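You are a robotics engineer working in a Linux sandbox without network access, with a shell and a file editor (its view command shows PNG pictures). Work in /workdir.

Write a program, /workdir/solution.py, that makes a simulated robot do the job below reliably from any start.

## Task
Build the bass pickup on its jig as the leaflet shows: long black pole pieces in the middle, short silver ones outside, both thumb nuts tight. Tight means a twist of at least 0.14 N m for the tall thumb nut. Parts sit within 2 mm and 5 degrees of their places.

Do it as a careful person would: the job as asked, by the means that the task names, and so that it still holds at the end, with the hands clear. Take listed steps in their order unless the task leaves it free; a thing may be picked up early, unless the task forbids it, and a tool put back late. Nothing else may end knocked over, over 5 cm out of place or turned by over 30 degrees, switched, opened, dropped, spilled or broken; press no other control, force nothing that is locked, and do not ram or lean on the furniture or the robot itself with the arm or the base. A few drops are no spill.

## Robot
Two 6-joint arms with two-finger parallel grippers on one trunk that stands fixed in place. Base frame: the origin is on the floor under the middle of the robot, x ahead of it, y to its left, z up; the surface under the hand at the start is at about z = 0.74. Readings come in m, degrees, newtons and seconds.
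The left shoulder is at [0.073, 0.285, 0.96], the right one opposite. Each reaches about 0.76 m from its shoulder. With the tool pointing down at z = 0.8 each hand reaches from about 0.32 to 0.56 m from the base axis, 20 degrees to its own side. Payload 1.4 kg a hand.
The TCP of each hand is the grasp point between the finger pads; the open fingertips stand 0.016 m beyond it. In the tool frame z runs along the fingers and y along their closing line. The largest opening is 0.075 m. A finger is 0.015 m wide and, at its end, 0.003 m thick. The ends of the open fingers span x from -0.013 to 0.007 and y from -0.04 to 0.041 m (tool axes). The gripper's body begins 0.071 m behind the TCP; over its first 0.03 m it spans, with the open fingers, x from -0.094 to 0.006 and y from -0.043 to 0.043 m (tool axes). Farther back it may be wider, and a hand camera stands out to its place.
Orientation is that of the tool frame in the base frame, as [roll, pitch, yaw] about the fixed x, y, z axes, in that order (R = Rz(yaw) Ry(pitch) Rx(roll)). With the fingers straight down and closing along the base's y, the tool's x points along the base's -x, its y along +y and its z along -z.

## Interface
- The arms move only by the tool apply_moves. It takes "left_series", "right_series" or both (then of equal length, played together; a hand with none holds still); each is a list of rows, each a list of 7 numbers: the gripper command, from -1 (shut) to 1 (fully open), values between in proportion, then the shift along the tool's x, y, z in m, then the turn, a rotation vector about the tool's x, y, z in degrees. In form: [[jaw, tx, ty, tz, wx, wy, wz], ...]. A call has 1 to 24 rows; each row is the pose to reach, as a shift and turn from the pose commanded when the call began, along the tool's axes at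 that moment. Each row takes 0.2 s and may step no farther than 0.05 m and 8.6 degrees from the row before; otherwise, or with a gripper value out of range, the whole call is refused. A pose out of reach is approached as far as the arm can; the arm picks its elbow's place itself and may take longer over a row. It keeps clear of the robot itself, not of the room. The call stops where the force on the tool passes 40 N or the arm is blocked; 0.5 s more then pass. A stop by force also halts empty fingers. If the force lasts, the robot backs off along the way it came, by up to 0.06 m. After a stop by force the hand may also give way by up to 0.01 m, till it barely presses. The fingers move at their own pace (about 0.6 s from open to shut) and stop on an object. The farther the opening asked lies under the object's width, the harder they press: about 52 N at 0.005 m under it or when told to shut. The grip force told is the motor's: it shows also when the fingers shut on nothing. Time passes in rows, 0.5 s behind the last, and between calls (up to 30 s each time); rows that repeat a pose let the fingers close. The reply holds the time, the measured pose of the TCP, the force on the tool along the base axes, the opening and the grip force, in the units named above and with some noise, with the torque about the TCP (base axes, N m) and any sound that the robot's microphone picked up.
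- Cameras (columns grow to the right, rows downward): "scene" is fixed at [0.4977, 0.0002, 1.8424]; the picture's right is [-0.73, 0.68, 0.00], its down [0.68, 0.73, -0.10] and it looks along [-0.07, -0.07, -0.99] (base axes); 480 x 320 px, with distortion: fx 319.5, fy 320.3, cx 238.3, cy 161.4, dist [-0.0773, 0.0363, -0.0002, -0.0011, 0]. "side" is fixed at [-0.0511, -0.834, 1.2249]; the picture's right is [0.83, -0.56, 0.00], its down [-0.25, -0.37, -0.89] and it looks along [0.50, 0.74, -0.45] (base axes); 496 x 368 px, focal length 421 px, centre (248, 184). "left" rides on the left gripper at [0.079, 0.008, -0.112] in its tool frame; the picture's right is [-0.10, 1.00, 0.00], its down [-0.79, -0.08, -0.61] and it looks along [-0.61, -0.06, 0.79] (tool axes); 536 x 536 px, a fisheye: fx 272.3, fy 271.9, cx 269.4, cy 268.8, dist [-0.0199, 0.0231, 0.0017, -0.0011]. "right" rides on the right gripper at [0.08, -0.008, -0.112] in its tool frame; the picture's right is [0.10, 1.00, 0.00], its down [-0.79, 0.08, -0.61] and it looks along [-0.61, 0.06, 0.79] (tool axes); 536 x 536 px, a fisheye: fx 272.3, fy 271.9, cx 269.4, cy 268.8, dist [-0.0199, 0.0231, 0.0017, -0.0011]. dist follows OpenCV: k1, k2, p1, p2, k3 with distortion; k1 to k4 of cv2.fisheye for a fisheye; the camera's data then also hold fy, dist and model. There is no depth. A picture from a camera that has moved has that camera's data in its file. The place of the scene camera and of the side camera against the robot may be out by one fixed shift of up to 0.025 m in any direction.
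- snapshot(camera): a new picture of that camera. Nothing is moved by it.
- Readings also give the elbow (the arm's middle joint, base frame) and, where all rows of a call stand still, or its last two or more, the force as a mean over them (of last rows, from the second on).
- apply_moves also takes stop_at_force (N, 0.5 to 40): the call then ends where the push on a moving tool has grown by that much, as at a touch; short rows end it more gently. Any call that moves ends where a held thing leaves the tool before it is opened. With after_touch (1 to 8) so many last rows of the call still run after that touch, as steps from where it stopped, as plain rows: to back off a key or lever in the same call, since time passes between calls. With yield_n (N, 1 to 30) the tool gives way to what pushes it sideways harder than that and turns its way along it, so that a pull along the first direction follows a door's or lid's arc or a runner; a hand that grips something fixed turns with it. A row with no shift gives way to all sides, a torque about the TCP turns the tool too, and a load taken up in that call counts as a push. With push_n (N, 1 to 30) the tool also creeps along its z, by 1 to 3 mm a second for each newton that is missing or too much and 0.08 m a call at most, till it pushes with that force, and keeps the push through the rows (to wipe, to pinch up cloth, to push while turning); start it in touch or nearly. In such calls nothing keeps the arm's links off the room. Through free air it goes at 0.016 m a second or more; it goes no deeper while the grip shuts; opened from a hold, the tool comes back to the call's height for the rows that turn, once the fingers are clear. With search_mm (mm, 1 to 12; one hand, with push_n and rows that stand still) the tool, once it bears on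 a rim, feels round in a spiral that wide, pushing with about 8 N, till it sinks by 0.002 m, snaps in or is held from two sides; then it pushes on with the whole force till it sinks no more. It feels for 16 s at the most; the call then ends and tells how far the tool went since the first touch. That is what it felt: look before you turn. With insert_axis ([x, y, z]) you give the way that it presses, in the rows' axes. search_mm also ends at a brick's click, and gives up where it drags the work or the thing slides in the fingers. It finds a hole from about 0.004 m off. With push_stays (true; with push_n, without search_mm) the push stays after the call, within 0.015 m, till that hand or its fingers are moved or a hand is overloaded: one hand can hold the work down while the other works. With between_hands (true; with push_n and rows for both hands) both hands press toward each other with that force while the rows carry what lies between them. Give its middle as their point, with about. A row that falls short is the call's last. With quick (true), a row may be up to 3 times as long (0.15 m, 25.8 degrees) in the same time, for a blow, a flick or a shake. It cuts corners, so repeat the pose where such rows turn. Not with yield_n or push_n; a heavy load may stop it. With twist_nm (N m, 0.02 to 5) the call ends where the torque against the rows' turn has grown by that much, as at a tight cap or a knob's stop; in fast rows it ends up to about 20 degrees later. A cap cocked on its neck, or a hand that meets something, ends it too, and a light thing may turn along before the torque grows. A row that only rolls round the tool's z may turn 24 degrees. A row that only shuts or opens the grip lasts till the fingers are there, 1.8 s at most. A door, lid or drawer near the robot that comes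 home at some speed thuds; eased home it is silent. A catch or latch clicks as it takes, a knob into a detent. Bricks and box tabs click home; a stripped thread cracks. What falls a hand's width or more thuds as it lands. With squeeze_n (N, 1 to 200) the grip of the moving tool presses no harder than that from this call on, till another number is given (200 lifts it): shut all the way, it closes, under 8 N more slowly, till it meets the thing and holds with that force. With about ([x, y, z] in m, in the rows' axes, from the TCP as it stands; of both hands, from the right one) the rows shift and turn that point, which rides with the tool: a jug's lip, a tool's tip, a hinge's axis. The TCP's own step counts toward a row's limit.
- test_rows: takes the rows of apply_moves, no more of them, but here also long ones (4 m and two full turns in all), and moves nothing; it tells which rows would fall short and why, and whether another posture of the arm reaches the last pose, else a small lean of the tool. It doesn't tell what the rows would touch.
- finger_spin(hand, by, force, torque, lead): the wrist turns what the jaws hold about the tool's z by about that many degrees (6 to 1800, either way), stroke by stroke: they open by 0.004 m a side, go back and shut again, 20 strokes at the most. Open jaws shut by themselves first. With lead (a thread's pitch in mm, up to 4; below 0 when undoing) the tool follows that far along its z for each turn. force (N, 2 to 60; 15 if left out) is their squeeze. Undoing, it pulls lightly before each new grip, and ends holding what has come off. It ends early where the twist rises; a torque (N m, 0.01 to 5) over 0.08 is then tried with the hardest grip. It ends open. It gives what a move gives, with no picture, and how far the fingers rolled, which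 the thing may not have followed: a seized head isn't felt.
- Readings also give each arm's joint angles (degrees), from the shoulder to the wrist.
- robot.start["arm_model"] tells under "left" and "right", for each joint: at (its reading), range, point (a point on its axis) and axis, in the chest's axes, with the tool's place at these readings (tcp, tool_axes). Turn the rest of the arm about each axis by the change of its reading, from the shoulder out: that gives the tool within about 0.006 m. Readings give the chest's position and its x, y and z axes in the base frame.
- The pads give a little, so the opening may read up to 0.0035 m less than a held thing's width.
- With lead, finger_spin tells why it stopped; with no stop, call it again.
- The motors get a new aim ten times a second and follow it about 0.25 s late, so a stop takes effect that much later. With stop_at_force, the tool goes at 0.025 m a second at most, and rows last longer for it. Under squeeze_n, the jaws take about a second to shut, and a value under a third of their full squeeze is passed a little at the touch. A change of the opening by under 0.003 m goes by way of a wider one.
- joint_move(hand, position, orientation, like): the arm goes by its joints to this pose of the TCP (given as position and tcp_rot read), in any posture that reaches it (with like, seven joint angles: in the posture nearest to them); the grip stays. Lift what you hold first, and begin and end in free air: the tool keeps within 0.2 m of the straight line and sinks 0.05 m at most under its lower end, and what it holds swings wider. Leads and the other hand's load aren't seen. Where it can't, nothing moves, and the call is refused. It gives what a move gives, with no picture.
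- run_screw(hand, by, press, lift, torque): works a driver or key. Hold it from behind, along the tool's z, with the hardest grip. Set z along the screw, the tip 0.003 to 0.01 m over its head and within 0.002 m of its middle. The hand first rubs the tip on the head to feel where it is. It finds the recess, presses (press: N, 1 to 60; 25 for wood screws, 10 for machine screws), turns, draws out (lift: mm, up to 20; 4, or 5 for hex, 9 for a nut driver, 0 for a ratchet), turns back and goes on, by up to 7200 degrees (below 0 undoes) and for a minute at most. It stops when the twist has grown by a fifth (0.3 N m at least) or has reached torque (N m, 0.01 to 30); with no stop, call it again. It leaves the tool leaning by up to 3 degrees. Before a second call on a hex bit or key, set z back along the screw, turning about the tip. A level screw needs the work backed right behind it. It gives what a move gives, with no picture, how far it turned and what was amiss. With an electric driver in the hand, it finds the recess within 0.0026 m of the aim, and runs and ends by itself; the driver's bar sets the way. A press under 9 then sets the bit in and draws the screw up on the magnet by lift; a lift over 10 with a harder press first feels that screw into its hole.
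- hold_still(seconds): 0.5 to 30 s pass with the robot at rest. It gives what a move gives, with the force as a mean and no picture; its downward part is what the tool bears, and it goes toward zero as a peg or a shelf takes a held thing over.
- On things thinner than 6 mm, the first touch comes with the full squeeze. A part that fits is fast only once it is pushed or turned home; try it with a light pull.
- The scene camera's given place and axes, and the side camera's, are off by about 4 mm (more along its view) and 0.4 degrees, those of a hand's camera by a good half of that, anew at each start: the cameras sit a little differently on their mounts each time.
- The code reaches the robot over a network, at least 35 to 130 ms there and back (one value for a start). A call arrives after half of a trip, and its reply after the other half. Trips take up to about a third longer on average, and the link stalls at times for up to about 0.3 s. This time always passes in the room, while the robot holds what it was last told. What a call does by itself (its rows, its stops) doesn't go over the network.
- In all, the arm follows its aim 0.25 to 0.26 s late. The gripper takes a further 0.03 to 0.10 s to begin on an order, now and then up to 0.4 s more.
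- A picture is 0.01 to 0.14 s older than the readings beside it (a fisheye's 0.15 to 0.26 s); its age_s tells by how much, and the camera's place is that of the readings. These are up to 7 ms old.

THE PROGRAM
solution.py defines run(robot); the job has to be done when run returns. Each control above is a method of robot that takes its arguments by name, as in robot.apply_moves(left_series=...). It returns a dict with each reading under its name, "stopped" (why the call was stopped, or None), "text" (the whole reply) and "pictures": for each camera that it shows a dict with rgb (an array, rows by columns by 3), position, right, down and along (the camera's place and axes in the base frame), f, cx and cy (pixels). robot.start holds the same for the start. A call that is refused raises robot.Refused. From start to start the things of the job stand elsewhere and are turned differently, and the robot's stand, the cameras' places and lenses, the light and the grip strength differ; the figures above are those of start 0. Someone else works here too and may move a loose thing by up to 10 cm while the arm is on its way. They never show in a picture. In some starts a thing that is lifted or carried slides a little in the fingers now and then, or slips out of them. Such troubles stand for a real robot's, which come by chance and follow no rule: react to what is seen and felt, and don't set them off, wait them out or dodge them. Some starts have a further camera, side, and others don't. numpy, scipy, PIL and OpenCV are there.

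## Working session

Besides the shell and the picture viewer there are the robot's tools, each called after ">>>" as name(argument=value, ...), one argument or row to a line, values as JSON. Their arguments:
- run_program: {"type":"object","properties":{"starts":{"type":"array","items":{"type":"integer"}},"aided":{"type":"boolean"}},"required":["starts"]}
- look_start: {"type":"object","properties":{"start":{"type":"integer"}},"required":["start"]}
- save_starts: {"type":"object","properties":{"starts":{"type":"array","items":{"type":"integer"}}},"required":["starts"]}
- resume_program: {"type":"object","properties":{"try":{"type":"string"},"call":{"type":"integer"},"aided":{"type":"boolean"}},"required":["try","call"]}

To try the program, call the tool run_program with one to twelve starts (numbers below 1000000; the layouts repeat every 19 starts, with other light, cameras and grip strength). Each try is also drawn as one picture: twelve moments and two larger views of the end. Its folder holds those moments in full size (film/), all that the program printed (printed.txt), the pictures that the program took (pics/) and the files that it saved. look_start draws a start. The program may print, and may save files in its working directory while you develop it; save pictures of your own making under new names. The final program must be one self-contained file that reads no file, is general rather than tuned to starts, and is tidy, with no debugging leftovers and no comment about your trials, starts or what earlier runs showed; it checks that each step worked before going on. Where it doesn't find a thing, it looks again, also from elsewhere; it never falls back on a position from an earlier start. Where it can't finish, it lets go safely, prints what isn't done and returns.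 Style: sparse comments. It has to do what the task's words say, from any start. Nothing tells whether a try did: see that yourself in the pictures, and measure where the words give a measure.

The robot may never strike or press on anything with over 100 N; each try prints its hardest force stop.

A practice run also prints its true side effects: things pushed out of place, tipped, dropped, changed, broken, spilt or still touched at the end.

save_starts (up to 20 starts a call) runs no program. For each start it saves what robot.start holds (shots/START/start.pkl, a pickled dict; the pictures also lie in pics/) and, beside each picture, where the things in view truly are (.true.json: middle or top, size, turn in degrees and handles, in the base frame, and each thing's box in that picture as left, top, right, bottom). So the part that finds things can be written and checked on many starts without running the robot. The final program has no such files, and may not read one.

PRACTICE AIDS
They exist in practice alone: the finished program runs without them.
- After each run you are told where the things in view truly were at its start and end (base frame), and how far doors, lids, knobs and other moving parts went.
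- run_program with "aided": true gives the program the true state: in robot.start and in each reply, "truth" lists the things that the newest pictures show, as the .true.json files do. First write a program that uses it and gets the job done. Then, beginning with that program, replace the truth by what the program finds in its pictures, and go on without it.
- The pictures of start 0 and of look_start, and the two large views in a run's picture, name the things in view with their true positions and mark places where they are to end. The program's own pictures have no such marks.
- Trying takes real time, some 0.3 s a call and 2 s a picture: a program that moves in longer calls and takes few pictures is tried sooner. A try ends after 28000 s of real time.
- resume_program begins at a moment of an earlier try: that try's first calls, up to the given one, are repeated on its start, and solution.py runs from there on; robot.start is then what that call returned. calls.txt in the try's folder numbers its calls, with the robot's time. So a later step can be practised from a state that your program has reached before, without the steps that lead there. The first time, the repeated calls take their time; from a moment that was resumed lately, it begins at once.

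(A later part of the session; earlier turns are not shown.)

View /workdir/v/a.png

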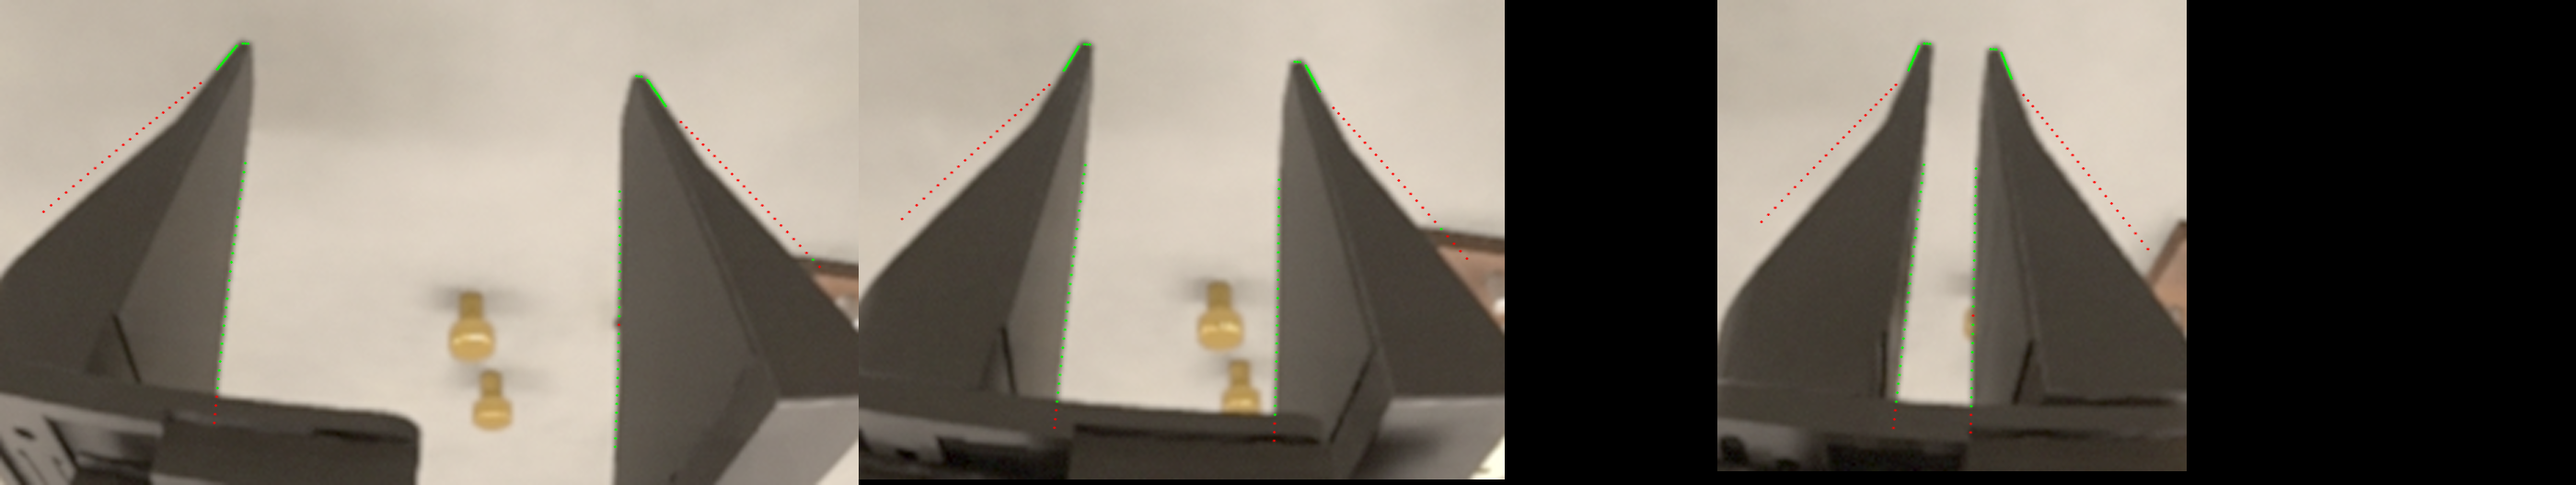

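```bash
cd /workdir; ls; ls src dev runs; wc -l src/*.py dev/*.py; cat src/a_geom.py src/b_shape.py src/c_view.py
```

```text
dev
kin_check.py
mont.py
pics
runs
shots
solution.py
src
start0
tab.py
v
dev:
base.py
cal.py
e1.py
e2.py
e3.py
e4.py
e5.py
e6.py
jigposes.pkl
lib0.py
o1.py
o10.py
o2.py
o3.py
o4.py
o5.py
o6.py
o7.py
o8.py
o9.py
shapes_p.py
vis.py

runs:
002_start1
003_start0
004_start0
005_start0
006_start0
007_start10
007_start4
007_start6
008_start10
009_start10
009_start4
009_start6

src:
a_geom.py
b_shape.py
c_view.py
   83 src/a_geom.py
  126 src/b_shape.py
  166 src/c_view.py
   33 dev/base.py
   32 dev/cal.py
   16 dev/e1.py
   24 dev/e2.py
   15 dev/e3.py
   19 dev/e4.py
   20 dev/e5.py
   23 dev/e6.py
   71 dev/lib0.py
   11 dev/o1.py
   41 dev/o10.py
   17 dev/o2.py
    9 dev/o3.py
   11 dev/o4.py
   13 dev/o5.py
   15 dev/o6.py
   40 dev/o7.py
    6 dev/o8.py
   18 dev/o9.py
   52 dev/shapes_p.py
   20 dev/vis.py
  881 total
"""Builds the two-coil bass pickup on its jig."""
import itertools

import cv2
import numpy as np
from scipy.spatial.transform import Rotation

cv2.setNumThreads(1)
MM = 0.001
DEG = np.pi / 180
TABLE = 0.74
UP = np.array([0.0, 0.0, 1.0])
SIDE = {"left": -1, "right": 1}


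# ---------------------------------------------------------------- frames

def turn(vector):
    return cv2.Rodrigues(np.asarray(vector, float))[0]


def turn_of(R):
    return Rotation.from_matrix(R[:3, :3]).as_rotvec()


def rot(axis, degrees):
    return turn(np.eye(3)["xyz".index(axis)] * degrees * DEG)


def frame(p=(0, 0, 0), R=None):
    T = np.eye(4)
    T[:3, 3] = p
    if R is not None:
        T[:3, :3] = R
    return T


def inv(T):
    R = T[:3, :3].T
    return frame(-R @ T[:3, 3], R)


def apply(T, points):
    return np.asarray(points, float) @ T[:3, :3].T + T[:3, 3]


def twist(x):
    return frame(x[:3], turn(x[3:]))


def untwist(T):
    return np.r_[T[:3, 3], turn_of(T)]


def shifted(T, by):
    return frame(T[:3, 3] + by, T[:3, :3])


def yaw_of(T):
    return np.arctan2(T[1, 0], T[0, 0]) / DEG


def tilt_of(T):
    return np.arccos(np.clip(T[2, 2], -1, 1)) / DEG


def wrap(degrees, period=360):
    return (degrees + period / 2) % period - period / 2


def norm(v):
    return float(np.linalg.norm(v))


def unit(v):
    return v / (np.linalg.norm(v, axis=-1, keepdims=True) + 1e-12)


def spread(xy, z, tilt, yaw):
    """Covariance of a pose from its standard deviations in mm and degrees."""
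    return np.diag(np.r_[np.array([xy, xy, z]) * MM, np.array([tilt, tilt, yaw]) * DEG] ** 2)


# ---------------------------------------------------------------- shapes

class Slab:
    """An upright prism with rounded corners and round holes, given in mm."""

    def __init__(self, length, width, corner, bottom, top, at=(0, 0), holes=(), tone="", rims="tb"):
        self.half = np.array([length, width]) * MM / 2
        self.r = min(corner * MM, *self.half)
        self.z0, self.z1 = bottom * MM, top * MM
        self.at = np.array(at, float) * MM
        self.holes = [(np.array(h[:2]) * MM, h[2] * MM / 2) for h in holes]
        self.tone, self.rims = tone, rims

    def distance(self, xy, holes=True):
        q = np.abs(xy - self.at) - (self.half - self.r)
        d = np.hypot(np.maximum(q[..., 0], 0), np.maximum(q[..., 1], 0))
        d += np.minimum(np.maximum(q[..., 0], q[..., 1]), 0) - self.r
        for c, r in self.holes if holes else ():
            d = np.maximum(d, r - np.hypot(xy[..., 0] - c[0], xy[..., 1] - c[1]))
        return d

    def outline(self, step):
        """Runs of points with their outward normals."""
        core = self.half - self.r
        for k, sign in itertools.product((0, 1), (1, -1)):
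            count = int(round(2 * core[1 - k] / step))
            if count:
                n = np.eye(2)[k] * sign
                along = ((np.arange(count) + 0.5) / count * 2 - 1) * core[1 - k]
                yield self.at + n * self.half + np.outer(along, np.eye(2)[1 - k]), np.tile(n, (count, 1)), False
        arcs = [(self.at + core * s, self.r, s, 1) for s in QUADRANTS if self.r > 0]
        arcs += [(c, r, s, -1) for c, r in self.holes for s in QUADRANTS]
        for c, r, s, out in arcs:
            count = max(2, int(round(r * np.pi / 2 / step * 1.5)))
            a = (np.arange(count) + 0.5) / count * np.pi / 2
            n = np.c_[np.cos(a), np.sin(a)] * s
            yield c + r * n, n * out, out < 0

    def flanks(self, eye):
        """Upright edges that show from the eye."""
        core = self.half - self.r
        for s in QUADRANTS:
            c = self.at + core * s
            d = eye[:2] - c
            if self.r == 0:
                if (d * s).max() > 0:
                    yield c, s / np.sqrt(2)
            elif norm(d) > self.r:
                for side in (1, -1):
                    a = np.arctan2(d[1], d[0]) + side * np.arccos(self.r / norm(d))
                    n = np.array([np.cos(a), np.sin(a)])
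                    if (n * s).min() >= 0:
                        yield c + self.r * n, n

    def blocks(self, points, eye, grow=0.0):
        d = eye - points
        d[np.abs(d) < 1e-9] = 1e-9
        a = (np.r_[self.at - self.half, self.z0] - grow - points) / d
        b = (np.r_[self.at + self.half, self.z1] + grow - points) / d
        near = np.maximum(np.minimum(a, b).max(1), 0)
        far = np.minimum(np.maximum(a, b).min(1), 1)
        hit = near < far
        if hit.any():
            t = near[hit, None] + (far - near)[hit, None] * np.linspace(0.02, 0.98, 9)
            xy = points[hit, None, :2] + t[..., None] * d[hit, None, :2]
            hit[hit] = self.distance(xy).min(1) < grow
        return hit


QUADRANTS = [np.array(s, float) for s in itertools.product((1, -1), repeat=2)]


def disc(diameter, bottom, top, at=(0, 0), **more):
    return Slab(diameter, diameter, diameter, bottom, top, at, **more)


def mirrored(x, y):
    return sorted({(sx * x, sy * y) for sx in (1, -1) for sy in (1, -1)})


class Shape:
    """A part made of slabs: origin under its middle, x along it, z up."""

    def __init__(self, slabs, step=1.5):
        self.slabs, self.step = slabs, step * MM
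        self.high = np.max([np.r_[s.at + s.half, s.z1] for s in slabs], 0)
        self.middle = np.array([0, 0, self.high[2] / 2])
        self.radius = norm(self.high - self.middle)
        rows = []
        for slab in slabs:
            for xy, n, hole in slab.outline(self.step):
                for rim, z, up in (("t", slab.z1, 1), ("b", slab.z0, -1)):
                    if rim not in slab.rims:
                        continue
                    keep = np.ones(len(xy), bool)
                    for other in slabs:
                        if other is not slab and other.z0 < z - up * 1e-5 < other.z1:
                            keep &= other.distance(xy + n * 1e-4, holes=False) > 0
                    one = np.ones(len(xy))
                    rows.append(np.c_[xy, z * one, n, 0 * one, up * one, len(rows) * one, hole * one][keep])
        self.rims = np.vstack(rows)

    def edges(self, eye):
        """Points, tangents, outward directions and run numbers of the edges that show from the eye."""
        p, n, up, run = self.rims[:, :3], self.rims[:, 3:6], self.rims[:, 6], self.rims[:, 7]
        facing = (((eye - p) * n).sum(1) > 0) | ((eye[2] - p[:, 2]) * up > 0)
        rows = [np.c_[p, np.cross(UP, n), n + np.outer(up, UP), run][facing]]
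        for slab in self.slabs:
            count = int((slab.z1 - slab.z0) / self.step * 1.5)
            if count > 1:
                z = slab.z0 + (np.arange(count) + 0.5) / count * (slab.z1 - slab.z0)
                for xy, out in slab.flanks(eye):
                    row = np.tile(np.r_[xy, 0, UP, out, 0, run[-1] + len(rows)], (count, 1))
                    row[:, 2] = z
                    rows.append(row)
        rows = np.vstack(rows)
        rows = rows[~self.blocks(rows[:, :3] + rows[:, 6:9] * 0.12 * MM, eye)]
        return rows[:, :3], rows[:, 3:6], rows[:, 6:9], rows[:, 9].astype(int)

    def blocks(self, points, eye, grow=0.0):
        hidden = np.zeros(len(points), bool)
        for slab in self.slabs:
            hidden |= slab.blocks(points, eye, grow)
        return hidden


# ---------------------------------------------------------------- pictures

class View:
    """A picture with its lens; T is the camera's pose in the room."""

    def __init__(self, picture):
        self.rgb = np.asarray(picture["rgb"], np.float32)
        self.focal = np.array([picture["f"], picture.get("fy", picture["f"])])
        self.centre = np.array([picture["cx"], picture["cy"]])
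        self.dist = np.r_[picture.get("dist", []), np.zeros(5)]
        self.fisheye = picture.get("model") == "fisheye"
        u, _, vt = np.linalg.svd(np.array([picture["right"], picture["down"], picture["along"]], float).T)
        self.T = frame(picture["position"], u @ vt)
        self.masks = []
        self.slopes = {}

    def lens(self, p):
        x, y, z, k = p[..., 0], p[..., 1], p[..., 2], self.dist
        if self.fisheye:
            r = np.hypot(x, y) + 1e-12
            a = np.arctan2(r, z)
            s = a * a
            scale = a * (1 + s * (k[0] + s * (k[1] + s * (k[2] + s * k[3])))) / r
            return np.stack([x * scale, y * scale], -1) * self.focal + self.centre
        z = np.maximum(z, 1e-3)
        x, y = x / z, y / z
        s = x * x + y * y
        scale = 1 + s * (k[0] + s * (k[1] + s * k[4]))
        u = x * scale + 2 * k[2] * x * y + k[3] * (s + 2 * x * x)
        v = y * scale + 2 * k[3] * x * y + k[2] * (s + 2 * y * y)
        return np.stack([u, v], -1) * self.focal + self.centre

    def pixels(self, points):
        return self.lens(apply(inv(self.T), points))

    def within(self, uv, border=4):
        rows, cols = self.rgb.shape[:2]
        ok = (uv >= border).all(-1) & (uv[..., 0] < cols - 1 - border) & (uv[..., 1] < rows - 1 - border)
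        if self.fisheye:
            ok &= np.linalg.norm(uv - self.centre, axis=-1) < 1.1 * self.focal[0] - border
        return ok

    def sample(self, uv, image=None, how=cv2.INTER_CUBIC):
        image = self.rgb if image is None else image
        return cv2.remap(image, np.ascontiguousarray(uv, np.float32), None, how, borderMode=cv2.BORDER_REPLICATE)

    def slope(self, blur):
        """The colour gradient's tensor, scaled so that all clear edges count alike."""
        if blur not in self.slopes:
            image = cv2.GaussianBlur(np.sqrt(self.rgb + 8), (0, 0), blur)
            gx, gy = (cv2.Sobel(image, -1, *d, ksize=1) for d in ((1, 0), (0, 1)))
            xx, xy, yy = (cv2.transform(a * b, np.ones((1, 3))) for a, b in ((gx, gx), (gx, gy), (gy, gy)))
            self.slopes[blur] = np.dstack([xx, xy, yy]) / (xx + yy + (0.9 / blur) ** 2)[..., None]
        return self.slopes[blur]


class Outline:
    """The visible edge points of a rigid group of shapes, in the group's own frame."""

    def __init__(self, view, group, pose, screens=()):
        """pose takes the group to the camera; screens are (shape, pose in the camera) that may hide it."""
        self.view = view
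        points, tangents, runs, owners = [], [], [], []
        for i, (shape, T) in enumerate(group):
            p, t, out, run = shape.edges(inv(pose @ T)[:3, 3])
            probe = apply(pose @ T, p + out * 0.12 * MM)
            keep = view.within(view.lens(probe))
            others = [(s, pose @ U, 0.0) for j, (s, U) in enumerate(group) if j != i]
            for other, U, grow in others + [(s, U, 1.0 * MM) for s, U in screens]:
                back = inv(U)
                keep[keep] = ~other.blocks(apply(back, probe[keep]), back[:3, 3], grow)
            points.append(apply(T, p[keep]))
            tangents.append(t[keep] @ T[:3, :3].T)
            runs.append(run[keep] + 1000 * i)
            owners.append(np.full(keep.sum(), i))
        self.p, self.t = np.vstack(points), np.vstack(tangents)
        self.run, self.owner = np.concatenate(runs), np.concatenate(owners)

    def project(self, pose):
        """Pixels, their normals, and how the pixels move with a twist of the group."""
        p, e = apply(pose, self.p), 1e-5
        uv = self.view.lens(p)
        by_shift = np.stack([self.view.lens(p + e * pose[:3, k]) - uv for k in range(3)], -1) / e
        by_turn = np.cross(self.p[:, None, :], by_shift)
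        t = unit(np.einsum("nij,nj->ni", by_shift, self.t))
        return uv, np.c_[t[:, 1], -t[:, 0]], np.concatenate([by_shift, by_turn], -1)

    def search(self, pose, cov, rng, tries=1500):
        """The pose within cov whose edges lie best on the picture's, by narrowing random search."""
        uv, n, J = self.project(pose)
        pick = rng.permutation(len(uv))[:220]
        uv, n, J = uv[pick], n[pick], J[pick]
        weights = np.c_[n[:, 0] ** 2, 2 * n[:, 0] * n[:, 1], n[:, 1] ** 2].astype(np.float32)
        root = np.linalg.cholesky(cov)
        J = J @ root
        reach, axes = np.linalg.eigh(np.einsum("nia,nib->ab", J, J) / len(uv))
        reach = np.sqrt(np.maximum(reach, 1e-9))
        J = (J @ axes).reshape(-1, 6).T.astype(np.float32)
        x = rng.normal(size=(tries, 6)) * 1.2
        x[0] = 0
        for blur in (3.0, 3.0, 2.0, 2.0, 1.2, 1.2, 1.2):
            if blur > 1.2 and reach[-1] < blur:
                continue
            at = uv.astype(np.float32) + (x.astype(np.float32) @ J).reshape(len(x), -1, 2)
            score = np.einsum("hnk,nk->h", self.view.sample(at, self.view.slope(blur), cv2.INTER_LINEAR), weights)
            score = score / len(uv) - 0.004 * (x ** 2).sum(1)
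            best = x[np.argsort(-score)[:int(tries / 100 * blur)]]
            noise = rng.normal(size=(tries // 3, 6)) * np.minimum(0.5 * blur / reach, 0.6)
            x = np.vstack([best, best[rng.integers(len(best), size=len(noise))] + noise])
        return pose @ twist(root @ axes @ x[0])

    def profiles(self, uv, n, reach):
        """Offsets along the normals and the sharp edges' strength at each."""
        s = np.arange(-reach - 0.5, reach + 0.51, 0.25)
        line = uv[:, None] + s[None, :, None] * n[:, None]
        t = np.c_[-n[:, 1], n[:, 0]][:, None]
        colour = sum(self.view.sample(line + k * t) for k in (-0.8, 0, 0.8)) / 3
        step = np.linalg.norm(colour[:, 4:] - colour[:, :-4], axis=-1)
        return s[2:-2], step / np.sqrt(colour[:, 2:-2].mean(-1).clip(0) + 30)

    def peaks(self, uv, n, reach):
        s, g = self.profiles(uv, n, reach)
        a, b, c = g[:, :-2], g[:, 1:-1], g[:, 2:]
        top = (b > a) & (b >= c)
        where = s[1:-1] + 0.125 * (a - c) / np.where(top, a - 2 * b + c, -1)
        strength = np.where(top, b * b / (b * b + 1.0), 0) * (b / (g.max(1, keepdims=True) + 1e-6)) ** 0.5
        order = np.argsort(-strength, 1)[:, :3]
        return np.take_along_axis(where, order, 1), np.take_along_axis(strength, order, 1)

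    def refine(self, pose, prior, cov, widths=(2.0, 1.4, 1.0, 0.7, 0.5, 0.5)):
        """Draws the edges onto the picture's. Gives the pose, its covariance and each point's weight."""
        uv, n, J = self.project(pose)
        J = np.einsum("ni,nia->na", n, J)
        where, strength = self.peaks(uv, n, 2 * widths[0])
        info, offset, x = np.linalg.inv(cov), untwist(inv(prior) @ pose), np.zeros(6)
        rows = np.arange(len(uv))
        for width in np.repeat(widths, 2):
            w = strength * np.exp(-0.5 * ((where - (J @ x)[:, None]) / width) ** 2)
            k = w.argmax(1)
            w, target = w[rows, k], where[rows, k]
            A = J.T * w / EDGE_NOISE ** 2
            x = np.linalg.solve(A @ J + info, A @ target - info @ offset)
        self.weight, self.miss = w, target - J @ x
        return pose @ twist(x), np.linalg.inv(A @ J + info), w


EDGE_NOISE = 1.0
RNG = np.random.default_rng(0)


def fit(view, group, prior, cov, screens=(), start=None, search=True, tries=1500):
    """The group's pose in the camera, its covariance, and the share of its edges that were found."""
    pose = prior if start is None else start
    for stage in range(0 if search else 1, 3):
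        outline = Outline(view, group, pose, screens)
        if len(outline.p) < 12:
            return prior, cov, 0.0, outline
        if stage == 0:
            pose = outline.search(pose, cov, RNG, tries)
        elif stage == 1:
            pose = outline.refine(pose, prior, cov)[0]
        else:
            pose, after, weight = outline.refine(pose, prior, cov, (1.0, 0.7, 0.5, 0.4))
    return pose, after, float(weight.mean()), outline
```

```bash
cd /workdir/dev; cat lib0.py shapes_p.py vis.py cal.py base.py
```

```text
import numpy as np, pickle, time, cv2
from scipy.spatial.transform import Rotation as Rot
np.set_printoptions(precision=4,suppress=True,linewidth=160)
SIDE={'left':-1,'right':1}
R0=np.array([[0,0,1.],[0,1,0],[-1,0,0]])
QLO=np.array([-148,-88,2,-88,2,-118.]);QHI=np.array([173,118,175,88,178,118.])
def rot(ax,d): return Rot.from_euler(ax,d,degrees=True).as_matrix()
def mk(R=None,p=(0,0,0)):
    T=np.eye(4)
    if R is not None:T[:3,:3]=R
    T[:3,3]=p;return T
def inv(T): return mk(T[:3,:3].T,-T[:3,:3].T@T[:3,3])
def ik(h,T):
    s=SIDE[h];R=T[:3,:3]
    W=T[:3,3]-R@[-0.044*-1,0,0.1663]-[0.06,-0.3*s,0.96]
    a=np.degrees(np.arctan2(W[1],W[0]))
    f,ps,ro=Rot.from_matrix(rot('z',-a)@R@R0.T).as_euler('YZX',degrees=True)
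    x=np.hypot(W[0],W[1])-0.02-0.074*np.cos(np.radians(f));z=W[2]+0.074*np.sin(np.radians(f))
    d=np.hypot(x,z);l1,l2=0.264,np.hypot(.245,.06)
    if d>l1+l2-1e-4: return None
    q2=90-np.degrees(np.arctan2(z,x)+np.arccos((l1*l1+d*d-l2*l2)/(2*l1*d)))
    q4=180-np.degrees(np.arccos((l1*l1+l2*l2-d*d)/(2*l1*l2)))+13.761
    return np.array([s*a,q2,q4,f-(q2+q4-90),90-s*ps,s*ro])
def margin(h,T):
    q=ik(h,T)
    if q is None: return -99
    return min((q-QLO).min(),(QHI-q).min(),q[2]-25)
def pose(r,h): return mk(Rot.from_euler('xyz',r[h+'_tcp_rot'],degrees=True).as_matrix(),r[h+'_position'])
def down(yaw,pitch=0,roll=0):
    return rot('z',yaw)@rot('y',-pitch)@np.diag([-1.,1,-1])@rot('z',roll)
class Bot:
    def __init__(s,robot):
        s.robot=robot;s.r=robot.start;s.log=[];s.jaw={'left':1,'right':1}
        s.cmd={h:pose(s.r,h) for h in SIDE}
        s.log.append(('start',robot.start))
    def go(s,h,T,jaw=None,step=0.03,turn=7,hold=0,**kw):
        if jaw is not None:s.jaw[h]=jaw
        if margin(h,T)<0: dbg('UNREACH',h,T[:3,3],ik(h,T))
        D=inv(s.cmd[h])@T;d=D[:3,3];w=Rot.from_matrix(D[:3,:3]).as_rotvec(degrees=True)
        n=int(max(np.linalg.norm(d)/step,np.linalg.norm(w)/turn))+1
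        if n+hold>24:
            s.go(h,s.cmd[h]@mk(Rot.from_rotvec(w/2,degrees=True).as_matrix(),d/2),None,step,turn,**kw);return s.go(h,T,None,step,turn,hold,**kw)
        rows=[[float(x) for x in[s.jaw[h],*(d*min(i+1,n)/n),*(w*min(i+1,n)/n)]] for i in range(n+hold)]
        r=s.r=s.robot.apply_moves(**{h+'_series':rows},**kw)
        s.cmd[h]=T
        ex=[l for l in r['text'].split('\n') if not l.startswith(('left_','right_','chest','time_s','left joints','right joints'))]
        M=pose(r,h);E=inv(T)@M
        dbg('go',h,r['time_s'],T[:3,3],'err',(M[:3,3]-T[:3,3])*1000,Rot.from_matrix(M[:3,:3]@T[:3,:3].T).as_rotvec(degrees=True).round(1),'F',r[h+'_force'],r[h+'_gripper_width'],r['stopped'],ex)
        if r['stopped'] or any('reach' in l for l in ex): s.cmd[h]=M
        s.log.append(('go',h,T,r))
        return r
    def snap(s,c,tag=''):
        r=s.robot.snapshot(camera=c);s.log.append(('snap',c,tag,r,s.r));return r['pictures'][c]
    def dump(s): pickle.dump(s.log,open('log.pkl','wb'))
def camlook(h,target,dist,R,up=0.):
    """tool pose with orientation R that has target at dist on a ray of the camera"""
    c=np.array([0.079,-0.008*SIDE[h],-0.112]);a=np.radians(37.5-up)
    return mk(R,np.array(target)-R@(c+dist*np.array([-np.sin(a),0,np.cos(a)])))
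def dbg(*a):
    with open('dbg.txt','a') as f: print(*a,file=f)
def fk(h,q):
    s=SIDE[h]
    T=mk(rot('z',s*q[0]),(.06,-.3*s,.96))@mk(rot('y',q[1]),(.02,0,0))@mk(rot('y',q[2]-90),(0,0,.264))@mk(rot('y',q[3]),(.245,0,.06))@mk(rot('z',-s*(q[4]-90))@rot('x',s*q[5]),(.074,0,0))
    return T@mk(R0,(.1663,0,-.044))
def series(b,h,Ts,jaws=None,**kw):
    rows=[]
    for i,T in enumerate(Ts):
        D=inv(b.cmd[h])@T
        rows.append([float(x) for x in[b.jaw[h] if jaws is None else jaws[i],*D[:3,3],*Rot.from_matrix(D[:3,:3]).as_rotvec(degrees=True)]])
    r=b.r=b.robot.apply_moves(**{h+'_series':rows},**kw);b.cmd[h]=Ts[-1]
    b.log.append(('go',h,Ts[-1],r));return r
DIM=dict(
 jig=dict(L=186,W=80,H=20,sx=60,sd=4,sh=36,cx=84,cy=31,cd=7,ch=20.5),
 plate=dict(L=100,W=59,r=3,t=1.6,TL=137,TW=16,tr=6,hx=60,hd=5.5,px=40,py=16,pd=2.5,ph=19,sx=20,sy=12,sl=5,sw=1.5,sh=5),
 spacer=dict(L=48,W=8,H=6,hx=16,hd=4),
 bar=dict(L=69,W=21,H=6),
 coil=dict(L=90,W=21,r=10,H=13,t=1.5,h1=9.5,h2=28.5,hd=10.5,px=40,pd=3.8),
 shell=dict(L=100,W=59,r=3,H=22,TL=137,TW=16,tr=6,t=2,hx=60,hd=5.5,h1=9.5,h2=28.5,hy=16,pd=11),
 nut=dict(d=11,h=19,D=20,H=29),
 rack=dict(L=116,W=62,r=3,H=12,h1=15,h2=45,hy=17,hd=11),
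 tray=dict(L=170,W=130,H=6),
 long=dict(d=9.5,H=28),short=dict(d=9.5,H=25),
)
def build(kind,d=None):
    d=type('D',(),d or DIM[kind])
    if kind=='jig': return Shape([Slab(d.L,d.W,0,0,d.H)]+[disc(d.sd,d.H,d.sh,a) for a in mirrored(d.sx,0)]+[disc(d.cd,d.H,d.ch,a,rims='t') for a in mirrored(d.cx,d.cy)],2.0)
    if kind=='plate': return Shape([Slab(d.L,d.W,d.r,0,d.t),Slab(d.TL,d.TW,d.tr,0,d.t,holes=[(*a,d.hd) for a in mirrored(d.hx,0)])]+[disc(d.pd,d.t,d.ph,a) for a in mirrored(d.px,d.py)]+[Slab(d.sl,d.sw,0,d.t,d.sh,a) for a in mirrored(d.sx,d.sy)])
    if kind=='spacer': return Shape([Slab(d.L,d.W,0,0,d.H,holes=[(*a,d.hd) for a in mirrored(d.hx,0)])],1.0)
    if kind=='bar': return Shape([Slab(d.L,d.W,0,0,d.H)],1.2)
    if kind=='coil': return Shape([Slab(d.L,d.W,d.r,d.H-d.t,d.H,holes=[(*a,d.hd) for a in mirrored(d.h1,0)+mirrored(d.h2,0)]+[(*a,d.pd) for a in mirrored(d.px,0)],rims='t'),Slab(d.L-2,d.W-2,d.r,d.t,d.H-d.t,rims='',holes=[(*a,d.hd) for a in mirrored(d.h1,0)+mirrored(d.h2,0)]),Slab(d.L,d.W,d.r,0,d.t,rims='b')])
    if kind=='shell': return Shape([Slab(d.L,d.W,d.r,0,d.H,holes=[(*a,d.pd) for a in mirrored(d.h1,d.hy)+mirrored(d.h2,d.hy)]),Slab(d.TL,d.TW,d.tr,0,d.t,holes=[(*a,d.hd) for a in mirrored(d.hx,0)])])
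    if kind=='nut': return Shape([disc(d.d,0,d.h),disc(d.D,d.h,d.H)],1.2)
    if kind=='rack': return Shape([Slab(d.L,d.W,d.r,0,d.H,holes=[(*a,d.hd) for a in mirrored(d.h1,d.hy)+mirrored(d.h2,d.hy)])],2)
    if kind=='tray': return Shape([Slab(d.L,d.W,0,0,d.H)],3)
    if kind in('long','short'): return Shape([disc(d.d,0,d.H)],1.0)
from scipy.spatial import ConvexHull
DIM['jaw']=dict(xf=6,xk=6,xc=6,zt=16,ty=1.5,ky=6.5,kz=-4,cy=30,cz=-42,bx=-5,bz=8,by=0,ex=-45,ez=-40,ey=0,y0=0,iy=1)
class Jaws:
    def __init__(self,width,d=None):
        d=type('D',(),d or DIM['jaw'])
        tip_in,tip_out,kink,corner=(d.xf,d.y0,d.zt),(d.xf,d.ty,d.zt),(d.xk,d.ky,d.kz),(d.xc,d.cy,d.cz)
        heel,back=(d.bx,d.by,d.bz),(d.ex,d.ey,d.ez)
        lines=[(tip_out,kink,.1,.9,16),(kink,corner,.08,.85,24),(tip_in,tip_out,.3,.7,3),(heel,back,.1,.9,30)]
        hulls=[[tip_in,tip_out,kink,(-1,0,d.zt),(-1,1.5,d.zt),heel,(d.xk,0,d.kz),(-15,0,d.kz),(-15,d.ky,d.kz)],
               [kink,corner,(d.xk,0,d.kz),(-15,0,d.kz),(-15,d.ky,d.kz),(d.xc,4,-56),(d.xc,32,-56),(-60,0,-56),(-60,20,-56)]]
        self.p,self.t,self.run,self.hulls=[],[],[],[]
        for s in(1,-1):
            place=lambda p:(np.array(p,float)*MM+[0,width/2,0])*[1,s,1]
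            for a,b,u0,u1,n in lines:
                a,b=place(a),place(b)
                self.p.append(a+np.outer(np.linspace(u0,u1,n),b-a));self.t.append(np.tile(unit(b-a),(n,1)));self.run.append(np.full(n,len(self.run)))
            self.hulls+=[ConvexHull(place(h)).equations for h in hulls]
        self.hulls.append(ConvexHull(np.array(list(itertools.product((-94,6),(-47,47),(-56,-200))))*MM).equations)
        self.p,self.t,self.run=np.vstack(self.p),np.vstack(self.t),np.concatenate(self.run)
    def edges(self,eye): return self.p,self.t,0*self.p,self.run
    def blocks(self,points,eye,grow=0.):
        hidden=np.zeros(len(points),bool)
        for E in self.hulls:
            a=points@E[:,:3].T+E[:,3]-grow;b=E[:,:3]@eye+E[:,3]-grow
            t=a/np.where(np.abs(a-b)<1e-12,1e-12,a-b)
            near=np.where(a>0,np.where(b>0,2,t),0).max(1);far=np.where(b>0,t,1).min(1)
            hidden|=near<far
        return hidden
import pickle,glob,json,time
for f in ('../src/a_geom.py','../src/b_shape.py','../src/c_view.py','shapes_p.py'): exec(open('/workdir/dev/'+f).read())
from base import save,grid,loadpic
np.set_printoptions(precision=3,suppress=True,linewidth=170)
I4=np.eye(4)
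def overlay(view,outs,k=3,box=None,pad=15,label=''):
    pts=[(view.lens(apply(pose,o.p)),getattr(o,'weight',np.ones(len(o.p)))) for o,pose in outs]
    if box is None:
        a=np.vstack([p for p,_ in pts]);box=[*(a.min(0)-pad).clip(0).astype(int),*(a.max(0)+pad).astype(int)]
    x0,y0,x1,y1=box
    im=view.rgb[y0:y1,x0:x1].clip(0,255).astype(np.uint8)
    im=cv2.resize(im,None,fx=k,fy=k,interpolation=cv2.INTER_CUBIC)
    for p,w in pts:
        for (u,v),ww in zip(p,w):
            cv2.circle(im,(int(((u-x0+.5)*k-.5)*16),int(((v-y0+.5)*k-.5)*16)),12,(0,255,0) if ww>.3 else (255,0,0),-1,cv2.LINE_AA,4)
    cv2.putText(im,label,(4,14),0,.5,(255,255,0),1,cv2.LINE_AA)
    return im
def snaps(run):
    L=pickle.load(open(f'/workdir/runs/{run}/log.pkl','rb'))
    return [(e[1],e[2],e[3]['pictures'][e[1]],e[4],e[3].get('truth')) for e in L if e[0]=='snap']
from vis import *
from scipy.spatial import cKDTree
def calib(kind,views,free,iters=6,widths=(2,1.4,1,.7,.5,.4),extra=None,bld=None):
    """views: list of [view,pose,screens]"""
    bld=bld or (lambda d:build(kind,d))
    d=DIM[kind]
    for it in range(iters):
        sh=bld(d);pert=[bld({**d,k:d[k]+0.01}) for k in free]
        data=[]
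        for V in views:
            v,pose,scr=V
            o=Outline(v,[(sh,I4)],pose,scr);uv,n,J=o.project(pose)
            D=[]
            for s2 in pert:
                p2=s2.edges(inv(pose)[:3,3])[0];dist,idx=cKDTree(p2).query(o.p)
                dp=(p2[idx]-o.p)*(dist<5e-5)[:,None]/0.01
                D.append(np.einsum('ni,nij,nj->n',n,J[:,:,:3],dp))
            wd=widths[min(it,len(widths)-1)]
            data.append((np.einsum('ni,nia->na',n,J),np.array(D).T,*o.peaks(uv,n,max(2*wd,2)),o))
        x=np.zeros(len(free));xs=[np.zeros(6) for _ in views]
        for k in range(5):
            H=np.eye(len(free))*.5;g=np.zeros(len(free));keep=[];ws=[];rs=[]
            for (J,D,where,st,o),xi in zip(data,xs):
                pred=J@xi+D@x;w=st*np.exp(-.5*((where-pred[:,None])/wd)**2);kk=w.argmax(1);r=np.arange(len(w));w=w[r,kk];t=where[r,kk];o.weight=w;o.miss=t-pred
                A=np.linalg.inv((J.T*w)@J+np.linalg.inv(spread(5,5,3,3)));B=(J.T*w)@D;b=(J.T*w)@t
                H+=(D.T*w)@D-B.T@A@B;g+=(D.T*w)@t-B.T@A@b;keep.append((A,B,b));ws.append(w);rs.append(t-pred)
            x=np.linalg.solve(H,g);xs=[A@(b-B@x) for A,B,b in keep]
        for V,xi in zip(views,xs):V[1]=V[1]@twist(xi)
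        for k,dx in zip(free,x):d[k]+=dx
    w=np.concatenate(ws);r=np.concatenate(rs)
    print(kind,len(views),'q',w.mean().round(3),'rms',np.sqrt((w*r*r).sum()/w.sum()).round(3),' '.join(f'{k}={d[k]:.2f}({s:.2f})' for k,s in zip(free,.3*np.sqrt(np.diag(np.linalg.inv(H))))))
    return [x[-1] for x in data]
import numpy as np, cv2, json, pickle, glob
from scipy.spatial.transform import Rotation as Rot
np.set_printoptions(precision=4,suppress=True,linewidth=160)
def loadpic(f):
    c=json.load(open(f.replace('.png','.json'))); c['rgb']=cv2.imread(f)[...,::-1].copy(); return c
def camT(c):
    R=np.array([c['right'],c['down'],c['along']],float).T
    u,_,vt=np.linalg.svd(R); T=np.eye(4);T[:3,:3]=u@vt;T[:3,3]=c['position'];return T
def projc(c,P):
    x,y,z=P[...,0],P[...,1],P[...,2]
    fx=c['f'];fy=c.get('fy',fx);d=c.get('dist',[0]*5)
    if c.get('model')=='fisheye':
        r=np.hypot(x,y)+1e-12; th=np.arctan2(r,z); t2=th*th
        k=th*(1+t2*(d[0]+t2*(d[1]+t2*(d[2]+t2*d[3]))))/r
        u,v=x*k,y*k
    else:
        a,b=x/z,y/z;r2=a*a+b*b;k=1+r2*(d[0]+r2*(d[1]+r2*d[4]))
        u=a*k+2*d[2]*a*b+d[3]*(r2+2*a*a);v=b*k+d[2]*(r2+2*b*b)+2*d[3]*a*b
    return np.stack([fx*u+c['cx'],fy*v+c['cy']],-1)
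def proj(c,P,T=None):
    T=camT(c) if T is None else T
    return projc(c,(np.asarray(P,float)-T[:3,3])@T[:3,:3])
def ortho(c,z,x0,x1,y0,y1,res,T=None):
    xs=np.arange(x1,x0,-res);ys=np.arange(y1,y0,-res)
    X,Y=np.meshgrid(xs,ys,indexing='ij');uv=proj(c,np.stack([X,Y,X*0+z],-1),T).astype(np.float32)
    return cv2.remap(c['rgb'],uv[...,0],uv[...,1],cv2.INTER_CUBIC)
def save(f,im): cv2.imwrite(f,np.ascontiguousarray(im[...,::-1]))
def grid(ims,cols):
    h=max(i.shape[0] for i in ims); w=max(i.shape[1] for i in ims)
    rows=(len(ims)+cols-1)//cols
    M=np.zeros((rows*h,cols*w,3),np.uint8)
    for k,i in enumerate(ims): M[k//cols*h:k//cols*h+i.shape[0],k%cols*w:k%cols*w+i.shape[1]]=i
    return M
```

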